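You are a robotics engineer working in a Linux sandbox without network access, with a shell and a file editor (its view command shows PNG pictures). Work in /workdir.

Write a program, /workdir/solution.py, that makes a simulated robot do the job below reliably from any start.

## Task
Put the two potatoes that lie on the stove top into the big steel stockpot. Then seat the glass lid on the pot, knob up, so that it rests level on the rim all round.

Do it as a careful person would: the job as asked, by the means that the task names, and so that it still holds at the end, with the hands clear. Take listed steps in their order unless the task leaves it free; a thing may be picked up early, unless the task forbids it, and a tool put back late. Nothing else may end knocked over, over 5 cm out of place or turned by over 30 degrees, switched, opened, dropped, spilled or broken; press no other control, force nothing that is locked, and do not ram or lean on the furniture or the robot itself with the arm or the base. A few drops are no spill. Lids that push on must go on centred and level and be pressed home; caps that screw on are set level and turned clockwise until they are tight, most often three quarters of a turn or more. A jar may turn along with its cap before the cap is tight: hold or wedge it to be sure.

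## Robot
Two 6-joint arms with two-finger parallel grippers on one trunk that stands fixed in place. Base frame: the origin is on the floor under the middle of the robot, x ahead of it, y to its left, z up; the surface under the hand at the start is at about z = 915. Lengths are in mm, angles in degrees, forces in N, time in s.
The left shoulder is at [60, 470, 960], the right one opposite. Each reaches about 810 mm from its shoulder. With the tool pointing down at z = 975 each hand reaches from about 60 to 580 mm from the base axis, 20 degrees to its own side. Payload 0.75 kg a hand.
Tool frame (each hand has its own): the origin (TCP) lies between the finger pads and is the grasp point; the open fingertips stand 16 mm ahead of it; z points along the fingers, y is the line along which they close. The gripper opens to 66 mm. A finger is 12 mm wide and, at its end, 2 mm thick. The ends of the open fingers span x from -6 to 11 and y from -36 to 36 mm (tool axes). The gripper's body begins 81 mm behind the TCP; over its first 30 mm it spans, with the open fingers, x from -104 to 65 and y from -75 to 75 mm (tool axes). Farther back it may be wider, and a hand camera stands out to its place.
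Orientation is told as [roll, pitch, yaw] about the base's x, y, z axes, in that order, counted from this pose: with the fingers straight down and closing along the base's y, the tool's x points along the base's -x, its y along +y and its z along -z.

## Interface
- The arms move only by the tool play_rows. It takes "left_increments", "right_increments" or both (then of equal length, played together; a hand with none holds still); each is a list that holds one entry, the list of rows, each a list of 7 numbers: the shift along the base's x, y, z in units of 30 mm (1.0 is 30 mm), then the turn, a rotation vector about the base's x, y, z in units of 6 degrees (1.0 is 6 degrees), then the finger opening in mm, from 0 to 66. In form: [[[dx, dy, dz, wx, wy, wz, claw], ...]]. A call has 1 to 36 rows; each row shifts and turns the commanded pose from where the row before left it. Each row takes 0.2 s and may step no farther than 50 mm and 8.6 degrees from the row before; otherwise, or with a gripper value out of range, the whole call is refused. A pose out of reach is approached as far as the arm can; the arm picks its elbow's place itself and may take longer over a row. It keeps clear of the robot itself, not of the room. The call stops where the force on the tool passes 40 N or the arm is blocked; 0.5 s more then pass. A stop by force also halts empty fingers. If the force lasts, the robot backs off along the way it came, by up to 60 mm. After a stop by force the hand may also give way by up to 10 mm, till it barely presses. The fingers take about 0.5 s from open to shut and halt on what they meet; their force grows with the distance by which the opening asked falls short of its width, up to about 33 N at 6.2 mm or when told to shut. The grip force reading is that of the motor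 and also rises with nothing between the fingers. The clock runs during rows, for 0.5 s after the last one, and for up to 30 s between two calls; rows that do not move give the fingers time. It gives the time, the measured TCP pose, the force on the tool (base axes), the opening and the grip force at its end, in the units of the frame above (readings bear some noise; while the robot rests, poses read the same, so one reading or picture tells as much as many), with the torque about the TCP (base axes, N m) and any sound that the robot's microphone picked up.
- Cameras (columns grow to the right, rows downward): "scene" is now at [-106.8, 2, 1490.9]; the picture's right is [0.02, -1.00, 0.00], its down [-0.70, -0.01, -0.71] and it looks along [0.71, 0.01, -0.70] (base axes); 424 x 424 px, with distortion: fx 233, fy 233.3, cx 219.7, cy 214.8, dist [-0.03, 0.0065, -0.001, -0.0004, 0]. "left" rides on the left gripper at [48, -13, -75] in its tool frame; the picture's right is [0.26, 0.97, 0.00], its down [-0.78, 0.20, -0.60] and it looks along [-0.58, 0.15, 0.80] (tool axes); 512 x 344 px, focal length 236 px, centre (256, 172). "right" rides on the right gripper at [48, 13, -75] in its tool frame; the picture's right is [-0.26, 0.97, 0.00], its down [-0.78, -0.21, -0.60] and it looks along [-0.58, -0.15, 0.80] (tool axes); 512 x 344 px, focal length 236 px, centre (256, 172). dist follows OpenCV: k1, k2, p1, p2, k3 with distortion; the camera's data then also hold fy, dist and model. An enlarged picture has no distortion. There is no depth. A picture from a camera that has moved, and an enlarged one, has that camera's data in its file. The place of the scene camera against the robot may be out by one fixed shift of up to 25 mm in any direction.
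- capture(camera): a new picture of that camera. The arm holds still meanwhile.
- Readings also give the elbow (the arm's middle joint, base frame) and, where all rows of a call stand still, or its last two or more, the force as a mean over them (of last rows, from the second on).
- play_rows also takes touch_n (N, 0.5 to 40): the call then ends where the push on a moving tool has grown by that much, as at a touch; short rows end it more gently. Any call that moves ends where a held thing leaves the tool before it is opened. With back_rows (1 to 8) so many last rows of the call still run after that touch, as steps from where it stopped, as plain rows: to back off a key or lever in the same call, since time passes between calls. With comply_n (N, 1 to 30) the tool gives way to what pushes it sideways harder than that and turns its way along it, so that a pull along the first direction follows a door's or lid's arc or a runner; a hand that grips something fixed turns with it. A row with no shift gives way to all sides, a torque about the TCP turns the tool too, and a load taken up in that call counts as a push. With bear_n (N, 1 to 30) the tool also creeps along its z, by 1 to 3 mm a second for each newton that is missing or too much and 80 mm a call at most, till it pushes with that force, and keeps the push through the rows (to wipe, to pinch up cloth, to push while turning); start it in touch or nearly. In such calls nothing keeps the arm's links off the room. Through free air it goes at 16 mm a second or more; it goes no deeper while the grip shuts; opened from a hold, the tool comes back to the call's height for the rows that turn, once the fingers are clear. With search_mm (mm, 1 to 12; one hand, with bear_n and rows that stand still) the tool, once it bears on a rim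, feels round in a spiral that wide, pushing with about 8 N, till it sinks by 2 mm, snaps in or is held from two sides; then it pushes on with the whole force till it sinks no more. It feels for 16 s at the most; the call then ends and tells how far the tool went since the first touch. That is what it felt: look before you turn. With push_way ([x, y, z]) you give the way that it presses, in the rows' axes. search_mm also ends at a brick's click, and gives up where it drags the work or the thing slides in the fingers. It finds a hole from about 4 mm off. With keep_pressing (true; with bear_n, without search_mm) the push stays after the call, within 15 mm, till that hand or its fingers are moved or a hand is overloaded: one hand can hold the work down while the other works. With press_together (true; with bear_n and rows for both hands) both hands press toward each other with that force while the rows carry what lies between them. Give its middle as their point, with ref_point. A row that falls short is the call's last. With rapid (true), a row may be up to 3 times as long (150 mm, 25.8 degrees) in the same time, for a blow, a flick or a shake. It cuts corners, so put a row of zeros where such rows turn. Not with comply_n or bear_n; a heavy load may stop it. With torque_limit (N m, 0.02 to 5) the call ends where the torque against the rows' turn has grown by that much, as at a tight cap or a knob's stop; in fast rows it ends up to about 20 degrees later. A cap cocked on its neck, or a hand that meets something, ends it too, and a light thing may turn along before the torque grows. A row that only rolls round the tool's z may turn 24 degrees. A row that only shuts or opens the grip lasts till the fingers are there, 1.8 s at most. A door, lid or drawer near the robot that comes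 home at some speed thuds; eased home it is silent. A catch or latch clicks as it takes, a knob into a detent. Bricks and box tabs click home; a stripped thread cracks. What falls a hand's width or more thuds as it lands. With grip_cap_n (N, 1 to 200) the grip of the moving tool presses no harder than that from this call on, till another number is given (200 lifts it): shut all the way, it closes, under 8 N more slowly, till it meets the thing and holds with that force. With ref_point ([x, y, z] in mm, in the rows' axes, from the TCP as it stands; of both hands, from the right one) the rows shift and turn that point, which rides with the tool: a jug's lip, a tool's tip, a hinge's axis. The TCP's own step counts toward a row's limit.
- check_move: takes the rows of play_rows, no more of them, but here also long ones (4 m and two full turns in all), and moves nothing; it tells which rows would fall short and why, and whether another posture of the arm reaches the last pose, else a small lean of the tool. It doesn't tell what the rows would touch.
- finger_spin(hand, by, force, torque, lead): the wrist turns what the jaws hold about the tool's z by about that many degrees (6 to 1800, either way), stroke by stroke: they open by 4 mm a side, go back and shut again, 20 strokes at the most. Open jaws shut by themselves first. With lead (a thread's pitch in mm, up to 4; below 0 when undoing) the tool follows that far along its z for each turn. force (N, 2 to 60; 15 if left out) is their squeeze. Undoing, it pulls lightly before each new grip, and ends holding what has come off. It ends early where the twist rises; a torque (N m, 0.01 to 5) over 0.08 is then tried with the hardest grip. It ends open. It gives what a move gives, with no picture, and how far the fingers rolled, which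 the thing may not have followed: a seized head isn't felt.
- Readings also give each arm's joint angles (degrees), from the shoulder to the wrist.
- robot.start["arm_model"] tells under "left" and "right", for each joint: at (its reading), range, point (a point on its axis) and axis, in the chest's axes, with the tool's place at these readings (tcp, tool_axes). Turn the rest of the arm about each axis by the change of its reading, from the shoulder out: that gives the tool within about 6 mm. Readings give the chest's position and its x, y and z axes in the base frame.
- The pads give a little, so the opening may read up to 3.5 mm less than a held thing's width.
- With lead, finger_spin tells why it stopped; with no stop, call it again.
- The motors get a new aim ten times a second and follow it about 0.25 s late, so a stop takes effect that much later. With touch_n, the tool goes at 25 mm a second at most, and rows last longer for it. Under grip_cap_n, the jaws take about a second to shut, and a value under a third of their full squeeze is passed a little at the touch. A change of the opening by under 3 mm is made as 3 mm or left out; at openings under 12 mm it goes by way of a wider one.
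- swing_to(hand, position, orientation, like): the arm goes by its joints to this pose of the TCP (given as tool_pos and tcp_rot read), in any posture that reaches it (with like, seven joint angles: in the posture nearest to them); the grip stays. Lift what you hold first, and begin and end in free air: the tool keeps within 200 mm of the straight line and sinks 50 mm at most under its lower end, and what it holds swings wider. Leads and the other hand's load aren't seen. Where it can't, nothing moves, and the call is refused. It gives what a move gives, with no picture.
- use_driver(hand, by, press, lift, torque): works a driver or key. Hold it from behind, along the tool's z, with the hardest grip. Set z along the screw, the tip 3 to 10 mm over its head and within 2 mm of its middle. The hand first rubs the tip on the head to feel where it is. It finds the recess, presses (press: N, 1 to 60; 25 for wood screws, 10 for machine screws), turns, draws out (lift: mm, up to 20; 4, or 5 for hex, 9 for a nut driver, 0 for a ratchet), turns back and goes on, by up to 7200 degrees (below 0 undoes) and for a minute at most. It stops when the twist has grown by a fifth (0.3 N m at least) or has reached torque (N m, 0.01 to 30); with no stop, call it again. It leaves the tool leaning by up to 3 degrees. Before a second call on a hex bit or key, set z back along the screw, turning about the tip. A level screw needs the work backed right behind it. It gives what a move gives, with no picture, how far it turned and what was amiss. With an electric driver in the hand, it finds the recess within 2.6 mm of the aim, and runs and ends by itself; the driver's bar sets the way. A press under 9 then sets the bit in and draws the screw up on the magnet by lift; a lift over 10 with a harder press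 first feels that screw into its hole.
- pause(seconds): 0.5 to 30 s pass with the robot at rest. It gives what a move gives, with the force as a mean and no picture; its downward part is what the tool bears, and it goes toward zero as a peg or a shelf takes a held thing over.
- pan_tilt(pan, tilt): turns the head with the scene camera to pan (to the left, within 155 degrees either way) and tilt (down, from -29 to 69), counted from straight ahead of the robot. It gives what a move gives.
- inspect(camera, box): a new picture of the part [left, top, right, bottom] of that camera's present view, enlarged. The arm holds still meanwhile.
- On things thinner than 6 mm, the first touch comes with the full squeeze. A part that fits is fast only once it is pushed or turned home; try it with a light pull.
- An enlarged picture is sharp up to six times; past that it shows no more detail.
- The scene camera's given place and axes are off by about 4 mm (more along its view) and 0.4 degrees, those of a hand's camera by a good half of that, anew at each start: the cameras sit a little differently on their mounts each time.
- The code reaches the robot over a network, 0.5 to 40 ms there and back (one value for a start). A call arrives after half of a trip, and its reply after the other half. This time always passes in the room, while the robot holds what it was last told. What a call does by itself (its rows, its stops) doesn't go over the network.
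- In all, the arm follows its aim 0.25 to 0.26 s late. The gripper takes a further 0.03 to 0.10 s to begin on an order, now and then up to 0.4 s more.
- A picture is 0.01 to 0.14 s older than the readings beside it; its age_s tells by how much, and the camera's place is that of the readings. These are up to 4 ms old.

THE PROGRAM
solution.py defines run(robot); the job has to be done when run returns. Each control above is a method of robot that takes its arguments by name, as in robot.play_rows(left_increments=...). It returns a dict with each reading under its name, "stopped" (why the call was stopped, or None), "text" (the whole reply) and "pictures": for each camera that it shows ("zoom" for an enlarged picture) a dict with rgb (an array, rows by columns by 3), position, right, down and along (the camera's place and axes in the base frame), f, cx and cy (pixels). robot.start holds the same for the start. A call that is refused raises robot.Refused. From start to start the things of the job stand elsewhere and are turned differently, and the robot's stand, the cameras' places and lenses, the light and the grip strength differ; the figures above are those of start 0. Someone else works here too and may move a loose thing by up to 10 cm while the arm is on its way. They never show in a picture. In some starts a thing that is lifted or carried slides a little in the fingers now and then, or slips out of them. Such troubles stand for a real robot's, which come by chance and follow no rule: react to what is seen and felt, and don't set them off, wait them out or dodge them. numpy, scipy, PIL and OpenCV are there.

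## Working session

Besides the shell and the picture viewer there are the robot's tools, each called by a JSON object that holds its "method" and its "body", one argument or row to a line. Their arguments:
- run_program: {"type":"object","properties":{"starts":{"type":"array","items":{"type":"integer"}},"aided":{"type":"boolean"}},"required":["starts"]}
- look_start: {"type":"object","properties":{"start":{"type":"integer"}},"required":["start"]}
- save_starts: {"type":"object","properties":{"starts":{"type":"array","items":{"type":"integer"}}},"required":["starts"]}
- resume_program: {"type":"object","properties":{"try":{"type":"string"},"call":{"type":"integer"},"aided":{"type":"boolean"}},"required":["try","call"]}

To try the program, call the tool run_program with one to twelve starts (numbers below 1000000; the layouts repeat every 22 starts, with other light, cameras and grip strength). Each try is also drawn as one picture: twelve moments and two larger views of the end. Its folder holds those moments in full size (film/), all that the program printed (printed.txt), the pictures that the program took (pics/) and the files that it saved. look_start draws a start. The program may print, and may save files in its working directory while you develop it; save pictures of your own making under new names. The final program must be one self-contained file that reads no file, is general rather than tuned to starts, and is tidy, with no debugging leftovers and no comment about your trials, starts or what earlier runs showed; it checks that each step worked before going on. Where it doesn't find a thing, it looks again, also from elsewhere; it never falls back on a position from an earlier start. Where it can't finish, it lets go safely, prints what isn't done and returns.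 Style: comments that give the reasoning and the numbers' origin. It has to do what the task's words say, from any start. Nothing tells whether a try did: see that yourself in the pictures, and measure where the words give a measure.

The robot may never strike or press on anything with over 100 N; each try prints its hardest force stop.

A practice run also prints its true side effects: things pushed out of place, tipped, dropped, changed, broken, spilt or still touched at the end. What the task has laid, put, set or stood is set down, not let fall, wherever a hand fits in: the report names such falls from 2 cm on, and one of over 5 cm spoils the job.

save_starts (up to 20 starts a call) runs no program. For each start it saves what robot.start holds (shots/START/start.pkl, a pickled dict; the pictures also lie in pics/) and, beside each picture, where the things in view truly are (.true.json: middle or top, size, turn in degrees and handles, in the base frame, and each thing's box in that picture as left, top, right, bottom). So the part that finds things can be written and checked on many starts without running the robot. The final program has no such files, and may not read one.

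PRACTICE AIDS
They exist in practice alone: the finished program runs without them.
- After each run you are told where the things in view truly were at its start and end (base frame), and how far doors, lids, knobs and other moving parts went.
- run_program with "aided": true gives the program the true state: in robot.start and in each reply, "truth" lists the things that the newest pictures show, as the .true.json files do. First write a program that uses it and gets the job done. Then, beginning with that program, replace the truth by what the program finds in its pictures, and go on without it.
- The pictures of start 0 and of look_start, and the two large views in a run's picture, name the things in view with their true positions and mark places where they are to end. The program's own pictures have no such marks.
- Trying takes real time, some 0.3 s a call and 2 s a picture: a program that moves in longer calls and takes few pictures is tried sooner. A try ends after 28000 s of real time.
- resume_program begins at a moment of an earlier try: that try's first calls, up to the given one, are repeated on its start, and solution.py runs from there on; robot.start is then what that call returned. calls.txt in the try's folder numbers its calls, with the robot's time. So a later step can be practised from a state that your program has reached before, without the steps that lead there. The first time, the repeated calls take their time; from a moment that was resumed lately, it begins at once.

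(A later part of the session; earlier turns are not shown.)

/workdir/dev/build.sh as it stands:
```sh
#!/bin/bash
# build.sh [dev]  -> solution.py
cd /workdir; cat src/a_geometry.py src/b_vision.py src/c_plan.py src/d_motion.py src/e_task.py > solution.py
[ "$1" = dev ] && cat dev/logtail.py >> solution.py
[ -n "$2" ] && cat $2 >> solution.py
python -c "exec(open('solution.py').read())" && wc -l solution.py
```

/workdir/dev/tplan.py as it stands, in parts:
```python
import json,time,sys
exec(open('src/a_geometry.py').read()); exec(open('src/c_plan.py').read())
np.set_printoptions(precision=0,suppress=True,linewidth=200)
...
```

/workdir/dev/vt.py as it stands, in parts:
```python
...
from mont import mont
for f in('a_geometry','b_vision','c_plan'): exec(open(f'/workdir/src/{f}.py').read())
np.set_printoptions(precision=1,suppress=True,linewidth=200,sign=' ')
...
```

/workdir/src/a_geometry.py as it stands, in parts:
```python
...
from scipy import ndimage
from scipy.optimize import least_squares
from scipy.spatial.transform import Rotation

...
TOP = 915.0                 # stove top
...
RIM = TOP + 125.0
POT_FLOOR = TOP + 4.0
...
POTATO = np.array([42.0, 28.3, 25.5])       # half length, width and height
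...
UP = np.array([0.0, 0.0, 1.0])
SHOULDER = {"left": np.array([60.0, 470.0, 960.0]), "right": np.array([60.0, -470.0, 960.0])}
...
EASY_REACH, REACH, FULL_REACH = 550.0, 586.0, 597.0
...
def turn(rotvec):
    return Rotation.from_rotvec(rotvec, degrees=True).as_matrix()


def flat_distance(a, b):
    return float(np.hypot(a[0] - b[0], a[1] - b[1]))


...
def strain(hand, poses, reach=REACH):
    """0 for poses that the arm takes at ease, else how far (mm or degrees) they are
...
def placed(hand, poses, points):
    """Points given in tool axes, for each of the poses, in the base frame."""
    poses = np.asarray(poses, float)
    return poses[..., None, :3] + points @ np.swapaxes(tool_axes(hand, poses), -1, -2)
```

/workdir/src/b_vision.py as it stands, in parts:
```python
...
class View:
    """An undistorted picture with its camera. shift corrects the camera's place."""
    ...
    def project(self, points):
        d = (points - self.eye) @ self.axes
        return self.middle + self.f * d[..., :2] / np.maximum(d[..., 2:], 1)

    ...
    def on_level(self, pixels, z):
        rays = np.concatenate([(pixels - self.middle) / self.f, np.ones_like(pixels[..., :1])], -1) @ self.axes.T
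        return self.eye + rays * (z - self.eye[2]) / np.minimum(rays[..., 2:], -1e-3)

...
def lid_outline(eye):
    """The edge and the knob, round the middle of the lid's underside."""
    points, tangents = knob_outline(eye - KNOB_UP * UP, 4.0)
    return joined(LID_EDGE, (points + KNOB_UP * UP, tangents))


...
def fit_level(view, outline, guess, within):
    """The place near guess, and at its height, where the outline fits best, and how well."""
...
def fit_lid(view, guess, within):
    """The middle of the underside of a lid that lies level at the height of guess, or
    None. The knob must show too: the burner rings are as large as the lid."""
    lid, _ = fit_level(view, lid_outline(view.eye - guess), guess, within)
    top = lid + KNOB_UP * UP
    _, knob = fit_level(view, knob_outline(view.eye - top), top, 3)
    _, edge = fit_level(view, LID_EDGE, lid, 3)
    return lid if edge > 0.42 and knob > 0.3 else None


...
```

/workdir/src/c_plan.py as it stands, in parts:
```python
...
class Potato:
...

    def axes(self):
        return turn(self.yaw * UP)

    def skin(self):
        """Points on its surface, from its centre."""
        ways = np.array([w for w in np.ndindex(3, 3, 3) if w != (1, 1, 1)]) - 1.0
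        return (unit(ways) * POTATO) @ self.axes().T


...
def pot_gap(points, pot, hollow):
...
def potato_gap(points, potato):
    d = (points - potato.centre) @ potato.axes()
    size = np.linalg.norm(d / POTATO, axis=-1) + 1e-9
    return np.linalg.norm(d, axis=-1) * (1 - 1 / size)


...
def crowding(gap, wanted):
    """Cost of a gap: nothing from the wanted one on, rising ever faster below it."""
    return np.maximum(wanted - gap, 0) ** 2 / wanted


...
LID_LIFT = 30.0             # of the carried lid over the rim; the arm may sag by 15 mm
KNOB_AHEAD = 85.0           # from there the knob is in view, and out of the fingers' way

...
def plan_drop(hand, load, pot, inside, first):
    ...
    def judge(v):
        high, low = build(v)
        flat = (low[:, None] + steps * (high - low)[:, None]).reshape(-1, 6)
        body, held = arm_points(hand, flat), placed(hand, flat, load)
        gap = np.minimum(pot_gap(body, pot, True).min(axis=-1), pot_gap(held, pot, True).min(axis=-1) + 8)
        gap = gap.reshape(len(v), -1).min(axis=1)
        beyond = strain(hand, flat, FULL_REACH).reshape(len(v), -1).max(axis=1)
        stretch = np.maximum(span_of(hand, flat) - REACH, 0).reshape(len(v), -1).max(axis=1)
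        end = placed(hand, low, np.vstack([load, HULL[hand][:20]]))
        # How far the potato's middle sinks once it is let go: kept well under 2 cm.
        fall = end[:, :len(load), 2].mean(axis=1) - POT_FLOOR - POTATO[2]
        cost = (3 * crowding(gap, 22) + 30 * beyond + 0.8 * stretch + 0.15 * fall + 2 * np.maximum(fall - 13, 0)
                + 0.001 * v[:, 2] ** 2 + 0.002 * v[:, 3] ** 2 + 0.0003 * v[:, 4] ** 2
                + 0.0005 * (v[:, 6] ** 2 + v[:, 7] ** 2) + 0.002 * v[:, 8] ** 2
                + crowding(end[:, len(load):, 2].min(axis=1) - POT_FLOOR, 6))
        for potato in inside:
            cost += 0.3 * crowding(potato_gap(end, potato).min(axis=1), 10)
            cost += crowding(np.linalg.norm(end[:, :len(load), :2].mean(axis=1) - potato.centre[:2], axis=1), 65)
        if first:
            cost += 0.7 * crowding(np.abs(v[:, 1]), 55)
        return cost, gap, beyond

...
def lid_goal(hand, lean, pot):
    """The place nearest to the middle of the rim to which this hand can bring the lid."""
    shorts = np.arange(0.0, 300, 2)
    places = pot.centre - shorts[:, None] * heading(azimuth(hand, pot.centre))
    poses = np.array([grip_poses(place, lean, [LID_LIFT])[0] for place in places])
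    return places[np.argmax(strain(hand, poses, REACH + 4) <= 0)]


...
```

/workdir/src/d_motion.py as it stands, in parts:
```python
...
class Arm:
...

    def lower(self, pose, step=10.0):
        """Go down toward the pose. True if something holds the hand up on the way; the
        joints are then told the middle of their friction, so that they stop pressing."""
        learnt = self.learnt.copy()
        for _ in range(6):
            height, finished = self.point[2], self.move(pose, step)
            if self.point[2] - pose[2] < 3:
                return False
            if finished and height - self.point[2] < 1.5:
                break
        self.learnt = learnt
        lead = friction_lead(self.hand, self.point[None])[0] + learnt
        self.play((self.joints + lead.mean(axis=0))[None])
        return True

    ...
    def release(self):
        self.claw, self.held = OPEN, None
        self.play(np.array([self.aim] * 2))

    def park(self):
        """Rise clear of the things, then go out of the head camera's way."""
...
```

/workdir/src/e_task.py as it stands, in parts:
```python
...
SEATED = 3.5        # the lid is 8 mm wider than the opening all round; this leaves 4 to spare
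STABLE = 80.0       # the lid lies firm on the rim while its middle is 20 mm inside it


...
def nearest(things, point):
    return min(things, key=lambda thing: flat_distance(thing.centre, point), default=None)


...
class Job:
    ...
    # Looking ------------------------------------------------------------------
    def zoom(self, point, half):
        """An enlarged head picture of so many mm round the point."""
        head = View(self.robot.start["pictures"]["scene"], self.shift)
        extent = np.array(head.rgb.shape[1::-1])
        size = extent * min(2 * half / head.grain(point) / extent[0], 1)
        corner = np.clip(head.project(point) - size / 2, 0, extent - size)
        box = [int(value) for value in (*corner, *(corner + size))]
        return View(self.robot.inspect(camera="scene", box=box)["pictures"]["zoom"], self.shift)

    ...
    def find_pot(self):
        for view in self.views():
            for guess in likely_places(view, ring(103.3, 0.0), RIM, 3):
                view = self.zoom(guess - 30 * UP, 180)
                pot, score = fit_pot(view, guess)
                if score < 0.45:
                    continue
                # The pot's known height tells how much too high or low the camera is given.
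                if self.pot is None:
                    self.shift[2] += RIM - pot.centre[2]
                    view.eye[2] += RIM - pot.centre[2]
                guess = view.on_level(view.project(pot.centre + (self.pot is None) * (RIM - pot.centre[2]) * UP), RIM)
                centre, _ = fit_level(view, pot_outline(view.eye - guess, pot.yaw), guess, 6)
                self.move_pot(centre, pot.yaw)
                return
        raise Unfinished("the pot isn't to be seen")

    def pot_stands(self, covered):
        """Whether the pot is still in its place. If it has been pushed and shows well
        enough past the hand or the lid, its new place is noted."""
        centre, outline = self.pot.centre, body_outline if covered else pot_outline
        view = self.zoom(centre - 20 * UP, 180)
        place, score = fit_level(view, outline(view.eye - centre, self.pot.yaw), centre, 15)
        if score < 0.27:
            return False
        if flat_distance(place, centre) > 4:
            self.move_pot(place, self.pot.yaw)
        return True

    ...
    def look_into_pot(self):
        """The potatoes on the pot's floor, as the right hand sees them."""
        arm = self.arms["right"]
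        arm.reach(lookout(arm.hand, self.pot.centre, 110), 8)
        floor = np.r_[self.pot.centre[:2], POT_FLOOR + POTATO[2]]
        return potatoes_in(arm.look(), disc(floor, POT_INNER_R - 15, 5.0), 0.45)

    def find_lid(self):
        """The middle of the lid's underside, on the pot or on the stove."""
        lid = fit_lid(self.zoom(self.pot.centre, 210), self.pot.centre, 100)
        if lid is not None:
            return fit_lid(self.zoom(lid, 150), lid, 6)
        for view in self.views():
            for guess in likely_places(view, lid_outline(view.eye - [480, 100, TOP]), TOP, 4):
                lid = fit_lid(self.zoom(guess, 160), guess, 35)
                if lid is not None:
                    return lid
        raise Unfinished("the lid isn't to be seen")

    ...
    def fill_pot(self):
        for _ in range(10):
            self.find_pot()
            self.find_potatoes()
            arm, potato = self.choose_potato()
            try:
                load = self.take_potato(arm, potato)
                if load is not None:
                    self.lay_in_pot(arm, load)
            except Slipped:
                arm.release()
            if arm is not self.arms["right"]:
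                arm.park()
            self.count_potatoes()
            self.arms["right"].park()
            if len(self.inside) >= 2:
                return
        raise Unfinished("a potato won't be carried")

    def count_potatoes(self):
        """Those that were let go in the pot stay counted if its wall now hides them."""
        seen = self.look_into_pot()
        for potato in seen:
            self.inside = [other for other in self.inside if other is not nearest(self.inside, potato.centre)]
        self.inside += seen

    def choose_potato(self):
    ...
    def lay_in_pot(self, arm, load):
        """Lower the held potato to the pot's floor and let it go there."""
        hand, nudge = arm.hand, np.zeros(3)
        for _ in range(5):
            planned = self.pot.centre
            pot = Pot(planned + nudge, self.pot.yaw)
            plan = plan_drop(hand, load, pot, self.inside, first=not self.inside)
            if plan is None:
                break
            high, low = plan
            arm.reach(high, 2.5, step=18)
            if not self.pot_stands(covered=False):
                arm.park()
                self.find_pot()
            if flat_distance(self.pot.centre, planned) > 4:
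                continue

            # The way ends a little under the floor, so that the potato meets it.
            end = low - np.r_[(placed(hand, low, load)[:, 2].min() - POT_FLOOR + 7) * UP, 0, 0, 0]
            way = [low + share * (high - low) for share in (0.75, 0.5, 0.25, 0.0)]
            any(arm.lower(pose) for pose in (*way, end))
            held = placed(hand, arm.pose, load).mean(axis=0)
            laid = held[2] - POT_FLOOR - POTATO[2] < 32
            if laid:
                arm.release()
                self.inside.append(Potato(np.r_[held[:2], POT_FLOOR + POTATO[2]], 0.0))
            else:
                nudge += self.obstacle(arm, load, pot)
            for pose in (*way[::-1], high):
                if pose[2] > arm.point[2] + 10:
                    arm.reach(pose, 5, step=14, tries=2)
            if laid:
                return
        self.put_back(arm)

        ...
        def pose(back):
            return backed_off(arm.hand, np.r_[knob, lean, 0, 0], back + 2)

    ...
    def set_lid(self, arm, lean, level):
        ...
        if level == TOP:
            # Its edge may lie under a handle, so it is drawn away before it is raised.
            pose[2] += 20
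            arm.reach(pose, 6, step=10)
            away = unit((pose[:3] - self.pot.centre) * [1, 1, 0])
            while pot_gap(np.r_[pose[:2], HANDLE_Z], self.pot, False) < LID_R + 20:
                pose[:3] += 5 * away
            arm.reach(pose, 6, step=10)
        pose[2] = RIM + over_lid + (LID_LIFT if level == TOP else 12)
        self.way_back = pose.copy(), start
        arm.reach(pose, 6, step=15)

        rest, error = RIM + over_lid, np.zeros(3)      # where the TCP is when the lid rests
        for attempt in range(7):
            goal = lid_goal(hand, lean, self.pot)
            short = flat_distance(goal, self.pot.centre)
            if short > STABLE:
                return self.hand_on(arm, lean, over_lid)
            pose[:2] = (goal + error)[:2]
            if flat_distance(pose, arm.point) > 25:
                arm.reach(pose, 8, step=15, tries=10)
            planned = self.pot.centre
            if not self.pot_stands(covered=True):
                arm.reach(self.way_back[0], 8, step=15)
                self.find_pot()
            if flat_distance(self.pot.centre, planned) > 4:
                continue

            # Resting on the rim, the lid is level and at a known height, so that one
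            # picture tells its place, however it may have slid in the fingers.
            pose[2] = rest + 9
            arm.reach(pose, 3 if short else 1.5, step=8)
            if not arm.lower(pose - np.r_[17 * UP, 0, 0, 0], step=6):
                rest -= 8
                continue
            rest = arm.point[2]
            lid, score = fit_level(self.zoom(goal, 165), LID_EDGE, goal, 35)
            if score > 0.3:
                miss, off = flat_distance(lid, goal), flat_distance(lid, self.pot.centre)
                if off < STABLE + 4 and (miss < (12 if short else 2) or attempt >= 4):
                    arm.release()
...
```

```bash
cd /workdir && python - <<'E'
s=open('src/c_plan.py').read()
s=s.replace("""        gap = np.minimum(pot_gap(body, pot, True).min(axis=-1), pot_gap(held, pot, True).min(axis=-1) + 8)
        gap = gap.reshape(len(v), -1).min(axis=1)
""","""        # Once under the rim, the potato can only brush the wall, so it needs less room.
        spare = np.tile(np.interp(steps[:, 0], [0, 0.5], [18, 8]), len(v))
        gap = np.minimum(pot_gap(body, pot, True).min(axis=-1), pot_gap(held, pot, True).min(axis=-1) + spare)
        gap = gap.reshape(len(v), -1).min(axis=1)
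""")
s=s.replace("cost += 0.3 * crowding(potato_gap(end, potato).min(axis=1), 10)","cost += 0.6 * crowding(potato_gap(end, potato).min(axis=1), 15)")
s=s.replace("- potato.centre[:2], axis=1), 65)","- potato.centre[:2], axis=1), 78)")
s=s.replace("0.7 * crowding(np.abs(v[:, 1]), 55)","0.9 * crowding(np.abs(v[:, 1]), 60)")
open('src/c_plan.py','w').write(s)
E
python dev/tplan.py | sed 's/\. / /g; s/\.\]/]/g' | tr -s ' ' | awk 'NR%2==1{a=$0;next}{print a " || " $0}' | sed 's/sep 0 pg 0//; s/[0-9.]*s //; s/\[[^]]*\] gap/gap/g'
```

```text
0 [ 52 -8 953 20 -28 -42] gap 20 span 578 fall 5  || 0 [ 2 49 949 26 18 50] gap 21 span 577 fall 1 sep 79 pg 13 1.7s
1 [ 12 53 961 47 13 -30] gap 8 span 596 fall 12  || 1 [ 55 -1 960 47 -10 47] gap 7 span 597 fall 13 sep 71 pg 9 1.7s
2 [ 50 -13 951 20 -28 -40] gap 21 span 579 fall 2  || 2 [ 7 48 953 26 17 48] gap 21 span 585 fall 5 sep 78 pg 15 1.6s
3 [ 15 51 960 47 11 -28] gap 9 span 596 fall 13  || 3 [ 54 -5 959 45 -12 44] gap 8 span 597 fall 12 sep 69 pg 5 1.6s
4 [ 49 -16 952 17 -29 -45] gap 20 span 530 fall 4  || 4 [ -3 42 948 19 18 49] gap 21 span 526 fall -0 sep 81 pg 13 1.7s
5 [ 50 -17 949 21 -28 -44] gap 21 span 579 fall 1  || 5 [ 12 48 953 28 18 49] gap 21 span 581 fall 5 sep 78 pg 14 1.7s
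6 [ 51 5 961 45 -13 23] gap 11 span 593 fall 11  || 6 [ 8 50 960 44 13 -53] gap 10 span 594 fall 13 sep 65 pg 2 1.7s
7 [ 1 53 951 26 24 29] gap 20 span 584 fall 4  || 7 [ 53 5 956 28 -18 -49] gap 20 span 582 fall 8 sep 74 pg 11 1.7s
8 [ 7 54 953 31 26 27] gap 18 span 585 fall 5  || 8 [ 53 6 960 32 -17 -45] gap 19 span 586 fall 13 sep 70 pg 8 1.6s
9 [ 52 -10 954 22 -28 -41] gap 20 span 580 fall 6  || 9 [ 5 47 952 25 18 55] gap 21 span 586 fall 5 sep 77 pg 14 1.7s
10 [ 48 0 955 36 -22 -3] gap 18 span 585 fall 8  || 10 [ 10 56 959 39 22 49] gap 16 span 584 fall 12 sep 71 pg 10 1.7s
11 [ 51 0 952 30 -25 -20] gap 19 span 583 fall 4  || 11 [ 8 54 957 31 18 50] gap 18 span 585 fall 9 sep 72 pg 11 1.6s
12 [ 7 49 957 39 22 1] gap 17 span 584 fall 10  || 12 [ 48 1 960 37 -19 9] gap 16 span 584 fall 13 sep 66 pg 12 1.7s
13 [ 7 53 960 32 26 25] gap 18 span 585 fall 5  || 13 [ 54 1 957 32 -20 -50] gap 19 span 585 fall 9 sep 74 pg 10 1.8s
14 [ 6 53 953 29 24 24] gap 18 span 585 fall 0  || 14 [ 54 1 959 30 -19 -47] gap 19 span 585 fall 11 sep 74 pg 10 1.7s
15 [ -8 51 949 23 25 34] gap 21 span 577 fall -1  || 15 [ 51 8 954 28 -20 -51] gap 21 span 585 fall 6 sep 77 pg 14 1.8s
16 [ 48 4 958 40 -18 6] gap 16 span 585 fall 9  || 16 [ 6 50 960 40 19 -9] gap 14 span 585 fall 12 sep 66 pg 11 1.8s
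17 [ 51 -2 953 20 -27 -36] gap 21 span 581 fall 5  || 17 [ -2 49 953 27 19 51] gap 21 span 584 fall 5 sep 77 pg 15 1.7s
18 [ 51 -7 950 20 -27 -39] gap 21 span 576 fall 2  || 18 [ 2 49 953 26 19 50] gap 21 span 585 fall 5 sep 78 pg 15 1.7s
19 [ 51 -9 954 21 -27 -37] gap 20 span 580 fall 6  || 19 [ 3 47 952 25 18 55] gap 21 span 585 fall 4 sep 77 pg 14 1.6s
20 [ 50 -10 950 18 -29 -44] gap 20 span 555 fall 3  || 20 [ -7 39 951 18 18 54] gap 22 span 575 fall 3 sep 79 pg 14 1.6s
21 [ 51 -4 950 21 -27 -36] gap 21 span 578 fall -0  || 21 [ 1 49 954 27 18 51] gap 21 span 585 fall 6 sep 77 pg 13 1.6s
```

```bash
cd /workdir && cat > dev/lidscores.py <<'E'
import sys,re
rows={}
for d in sys.argv[1:]:
    L=open(d+'/trace.txt').read().split('\n')
    for i,l in enumerate(L):
        if 'fit_lid' in l:
            sc=[float(re.findall(r', (-?[\d.]+)\)',x)[-1]) for x in L[i-3:i]]
            z=float(L[i-3].split(']')[0].split()[-1]); rows.setdefault((z,'None' not in l),[]).append(sc)
import numpy as np
for k,v in rows.items():
    v=np.array(v); print(k,len(v),'min',v.min(0),'max',v.max(0),'sum',(v[:,1]+v[:,2]).min().round(2),(v[:,1]+v[:,2]).max().round(2))
E
python dev/lidscores.py runs/012* runs/013*; grep -h "fit_knob" runs/01[23]*/trace.txt | sed 's/.*, //' | sort -n | head -5 | tr '\n' ' '; echo; grep -h -B1 "pot_stands = " runs/01[23]*/trace.txt | grep fit_level | sed 's/.*, //' | sort -n | head -12 | tr '\n' ' '; echo; grep -h "fit_pot" runs/01[23]*/trace.txt | sed 's/.*, //' | sort -n | head -8 | tr '\n' ' '; grep -c "take_potato = None\|take_lid = False\|SLIPPED\|SOUND" runs/01[23]*/trace.txt
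```

```text
(1040.0, False) 12 min [ 0.24 -0.02  0.29] max [0.37 0.58 0.43] sum 0.39 0.96
(915.0, True) 12 min [0.73 0.43 0.83] max [1.04 1.09 1.06] sum 1.42 2.12
(1040.0, True) 46 min [0.74 0.89 0.68] max [0.92 1.07 0.89] sum 1.61 1.96
0.81) 0.82) 0.82) 0.83) 0.84) 
0.45) 0.46) 0.46) 0.46) 0.46) 0.46) 0.46) 0.47) 0.47) 0.47) 0.48) 0.48) 
0.75) 0.76) 0.76) 0.77) 0.77) 0.77) 0.77) 0.78) runs/012_start0/trace.txt:0
runs/012_start1/trace.txt:0
runs/013_start10/trace.txt:0
runs/013_start11/trace.txt:0
runs/013_start2/trace.txt:0
runs/013_start3/trace.txt:0
runs/013_start4/trace.txt:0
runs/013_start5/trace.txt:0
runs/013_start6/trace.txt:0
runs/013_start7/trace.txt:0
runs/013_start8/trace.txt:0
runs/013_start9/trace.txt:0
```

```bash
cd /workdir && python - <<'E'
def sub(f,a,b):
    s=open(f).read(); assert s.count(a)==1,(f,a,s.count(a)); open(f,'w').write(s.replace(a,b))
A,B,C,D,T=['src/'+n+'.py' for n in('a_geometry','b_vision','c_plan','d_motion','e_task')]
sub(A,"from scipy.optimize import least_squares\n","")
sub(B,"return lid if edge > 0.42 and knob > 0.3 else None","return lid if edge > 0.5 and knob > 0.25 and edge + knob > 1.15 else None")
sub(B,"None. The knob must show too: the burner rings are as large as the lid.","None. The knob must show too: the burner rings and the rim are as large as the lid.")
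sub(T,"STABLE = 80.0       # the lid lies firm on the rim while its middle is 20 mm inside it\n","")
sub(C,"KNOB_AHEAD = 85.0 ","STABLE = 80.0               # the lid lies firm on the rim while its middle is 20 mm inside it\nKNOB_AHEAD = 85.0 ")
sub(C,'''    """The place nearest to the middle of the rim to which this hand can bring the lid."""
''','''    """The place nearest to the middle of the rim to which this hand can bring the lid.
    The hand farther from the pot stretches no more than it must: the other can finish."""
''')
sub(C,"""    return places[np.argmax(strain(hand, poses, REACH + 4) <= 0)]
""","""    nearer = hand == min(SHOULDER, key=lambda name: flat_distance(SHOULDER[name], pot.centre))
    reach = np.where(nearer | (shorts >= STABLE - 8), REACH + 4, REACH - 12)
    return places[np.argmax(strain(hand, poses, reach) <= 0)]
""")
sub(D,'''    def lower(self, pose, step=10.0):
        """Go down toward the pose. True if something holds the hand up on the way; the
        joints are then told the middle of their friction, so that they stop pressing."""''','''    def lower(self, pose, within=3.0, step=10.0):
        """Go down to within so many mm of the pose. True if something holds the hand up;
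        the joints are then told the middle of their friction, so that they stop pressing."""''')
sub(D,"if self.point[2] - pose[2] < 3:","if self.point[2] - pose[2] < within:")
sub(T,'''                if self.pot is None:
                    self.shift[2] += RIM - pot.centre[2]
                    view.eye[2] += RIM - pot.centre[2]
                guess = view.on_level(view.project(pot.centre + (self.pot is None) * (RIM - pot.centre[2]) * UP), RIM)
''','''                rise = (RIM - pot.centre[2]) * UP if self.pot is None else 0.0
                self.shift += rise
                view.eye += rise
                guess = view.on_level(view.project(pot.centre + rise), RIM)
''')
sub(T,"if flat_distance(place, centre) > 4:","if flat_distance(place, centre) > 3:")
sub(T,'''        if lid is not None:
            return fit_lid(self.zoom(lid, 150), lid, 6)
''','''        if lid is not None:
            return fit_level(self.zoom(lid, 150), lid_outline(self.head().eye - lid), lid, 6)[0]
''')
sub(T,'''    def zoom(self, point, half):
        """An enlarged head picture of so many mm round the point."""
        head = View(self.robot.start["pictures"]["scene"], self.shift)
''','''    def head(self):
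        return View(self.robot.start["pictures"]["scene"], self.shift)

    def zoom(self, point, half):
        """An enlarged head picture of so many mm round the point."""
        head = self.head()
''')
sub(T,'''            try:
                load = self.take_potato(arm, potato)
                if load is not None:
                    self.lay_in_pot(arm, load)
            except Slipped:
                arm.release()
            if arm is not self.arms["right"]:
                arm.park()
            self.count_potatoes()
''','''            slipped = False
            try:
                load = self.take_potato(arm, potato)
                if load is not None:
                    self.lay_in_pot(arm, load)
            except Slipped:
                slipped = True
                arm.release()
            if arm is not self.arms["right"]:
                arm.park()
            if slipped or self.inside:
                self.count_potatoes(slipped)
''')
sub(T,'''    def count_potatoes(self):
        """Those that were let go in the pot stay counted if its wall now hides them."""
        seen = self.look_into_pot()
        for potato in seen:
            self.inside = [other for other in self.inside if other is not nearest(self.inside, potato.centre)]
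        self.inside += seen
''','''    def count_potatoes(self, slipped):
        """Those that were let go in the pot stay counted if its wall now hides them. Their
        place is best known from where they were let go, unless they have rolled on."""
        seen = self.look_into_pot()[:len(self.inside) + slipped]
        if len(seen) > len(self.inside) or (len(seen) == len(self.inside) and any(
                flat_distance(nearest(self.inside, potato.centre).centre, potato.centre) > 32 for potato in seen)):
            self.inside = seen
''')
sub(T,"""        hand, nudge = arm.hand, np.zeros(3)
        for _ in range(5):
""","""        hand, nudge = arm.hand, np.zeros(3)
        for attempt in range(6):
""")
sub(T,"if flat_distance(self.pot.centre, planned) > 4:\n                continue\n\n            # The way","if flat_distance(self.pot.centre, planned) > 5:\n                continue\n\n            # The way")
sub(T,'''POT_FLOOR + 7) * UP, 0, 0, 0]
            way = [low + share * (high - low) for share in (0.75, 0.5, 0.25, 0.0)]
            any(arm.lower(pose) for pose in (*way, end))
            held = placed(hand, arm.pose, load).mean(axis=0)
            laid = held[2] - POT_FLOOR - POTATO[2] < 32
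            if laid:
                arm.release()
                self.inside.append(Potato(np.r_[held[:2], POT_FLOOR + POTATO[2]], 0.0))
''','''POT_FLOOR + 12) * UP, 0, 0, 0]
            way = [low + share * (high - low) for share in (0.75, 0.5, 0.25, 0.0)]
            if not any(arm.lower(pose, within=12) for pose in way):
                arm.lower(end)
            held = placed(hand, arm.pose, load)
            # The arm reads its height some 8 mm amiss; a last resort allows for a short roll.
            laid = held[:, 2].min() - POT_FLOOR < (14 if attempt < 4 else 24)
            if laid:
                arm.release()
                self.inside.append(Potato.lying(held))
''')
sub(C,'''    def axes(self):
        return turn(self.yaw * UP)
''','''    @classmethod
    def lying(cls, skin):
        """The potato with this skin, once it has settled on the pot's floor."""
        middle = skin.mean(axis=0)[:2]
        x, y = np.linalg.svd(skin[:, :2] - middle)[2][0]
        return cls(np.r_[middle, POT_FLOOR + POTATO[2]], np.degrees(np.arctan2(y, x)))

    def axes(self):
        return turn(self.yaw * UP)
''')
sub(T,"""        pose[2] = RIM + over_lid + (LID_LIFT if level == TOP else 12)
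""","""        near = flat_distance(pose, self.pot.centre) < 15
        pose[2] = RIM + over_lid + (12 if near else LID_LIFT)
""")
sub(T,"""            pose[:2] = (goal + error)[:2]
            if flat_distance(pose, arm.point) > 25:
                arm.reach(pose, 8, step=15, tries=10)
""","""            if flat_distance(goal + error, arm.point) > 15:
                for point in (arm.point, goal + error):
                    arm.reach(np.r_[point[:2], rest + LID_LIFT, lean, 0, 0], 8, step=15, tries=10)
            pose[:2] = (goal + error)[:2]
""")
sub(T,"""            if flat_distance(self.pot.centre, planned) > 4:
                continue

            # Resting""","""            if flat_distance(self.pot.centre, planned) > 2:
                continue

            # Resting""")
sub(T,"arm.lower(pose - np.r_[17 * UP, 0, 0, 0], step=6)","arm.lower(pose - np.r_[18 * UP, 0, 0, 0], step=6)")
E
sed -n '/def set_lid/,/def hand_on/p' src/e_task.py; dev/build.sh dev
```

```text
    def set_lid(self, arm, lean, level):
        """Carry the gripped lid from that level to the pot, as far as this hand reaches."""
        hand, pose = arm.hand, np.r_[arm.point, lean, 0, 0]
        start, over_lid = pose.copy(), pose[2] - level
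        if level == TOP:
            # Its edge may lie under a handle, so it is drawn away before it is raised.
            pose[2] += 20
            arm.reach(pose, 6, step=10)
            away = unit((pose[:3] - self.pot.centre) * [1, 1, 0])
            while pot_gap(np.r_[pose[:2], HANDLE_Z], self.pot, False) < LID_R + 20:
                pose[:3] += 5 * away
            arm.reach(pose, 6, step=10)
        near = flat_distance(pose, self.pot.centre) < 15
        pose[2] = RIM + over_lid + (12 if near else LID_LIFT)
        self.way_back = pose.copy(), start
        arm.reach(pose, 6, step=15)

        rest, error = RIM + over_lid, np.zeros(3)      # where the TCP is when the lid rests
        for attempt in range(7):
            goal = lid_goal(hand, lean, self.pot)
            short = flat_distance(goal, self.pot.centre)
            if short > STABLE:
                return self.hand_on(arm, lean, over_lid)
            if flat_distance(goal + error, arm.point) > 15:
                for point in (arm.point, goal + error):
                    arm.reach(np.r_[point[:2], rest + LID_LIFT, lean, 0, 0], 8, step=15, tries=10)
            pose[:2] = (goal + error)[:2]
            planned = self.pot.centre
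            if not self.pot_stands(covered=True):
                arm.reach(self.way_back[0], 8, step=15)
                self.find_pot()
            if flat_distance(self.pot.centre, planned) > 2:
                continue

            # Resting on the rim, the lid is level and at a known height, so that one
            # picture tells its place, however it may have slid in the fingers.
            pose[2] = rest + 9
            arm.reach(pose, 3 if short else 1.5, step=8)
            if not arm.lower(pose - np.r_[18 * UP, 0, 0, 0], step=6):
                rest -= 8
                continue
            rest = arm.point[2]
            lid, score = fit_level(self.zoom(goal, 165), LID_EDGE, goal, 35)
            if score > 0.3:
                miss, off = flat_distance(lid, goal), flat_distance(lid, self.pot.centre)
                if off < STABLE + 4 and (miss < (12 if short else 2) or attempt >= 4):
                    arm.release()
                    arm.reach(backed_off(hand, np.r_[arm.point, lean, 0, 0], 70), 8, step=10, tries=3)
                    return
                error = (arm.point - lid) * [1, 1, 0]
            pose[:3] = arm.point + 9 * UP
            arm.move(pose, 8)
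        self.hand_on(arm, lean, over_lid)

    def hand_on(self, arm, lean, over_lid):
1376 solution.py
```

```bash
cd /workdir && python - <<'E'
def sub(f,a,b):
    s=open(f).read(); assert s.count(a)==1,(f,a,s.count(a)); open(f,'w').write(s.replace(a,b))
A,B,C,D,T=['src/'+n+'.py' for n in('a_geometry','b_vision','c_plan','d_motion','e_task')]
sub(T,"""        start, over_lid = pose.copy(), pose[2] - level
        if level == TOP:
""","""        over_lid = pose[2] - level
        rest, error = RIM + over_lid, np.zeros(3)      # where the TCP is when the lid rests
        self.way_back = np.r_[pose[:2], rest + LID_LIFT, pose[3:]], pose.copy()
        if level == TOP:
""")
sub(T,"""        near = flat_distance(pose, self.pot.centre) < 15
        pose[2] = RIM + over_lid + (12 if near else LID_LIFT)
        self.way_back = pose.copy(), start
        arm.reach(pose, 6, step=15)

        rest, error = RIM + over_lid, np.zeros(3)      # where the TCP is when the lid rests
""","""            self.way_back[0][:2] = pose[:2]

""")
E
cat > dev/sub.py <<'E'
def sub(f,a,b):
    s=open(f).read(); assert s.count(a)==1,(f,a,s.count(a)); open(f,'w').write(s.replace(a,b))
A,B,C,D,T=['/workdir/src/'+n+'.py' for n in('a_geometry','b_vision','c_plan','d_motion','e_task')]
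E
dev/build.sh dev
```

```text
1374 solution.py
```

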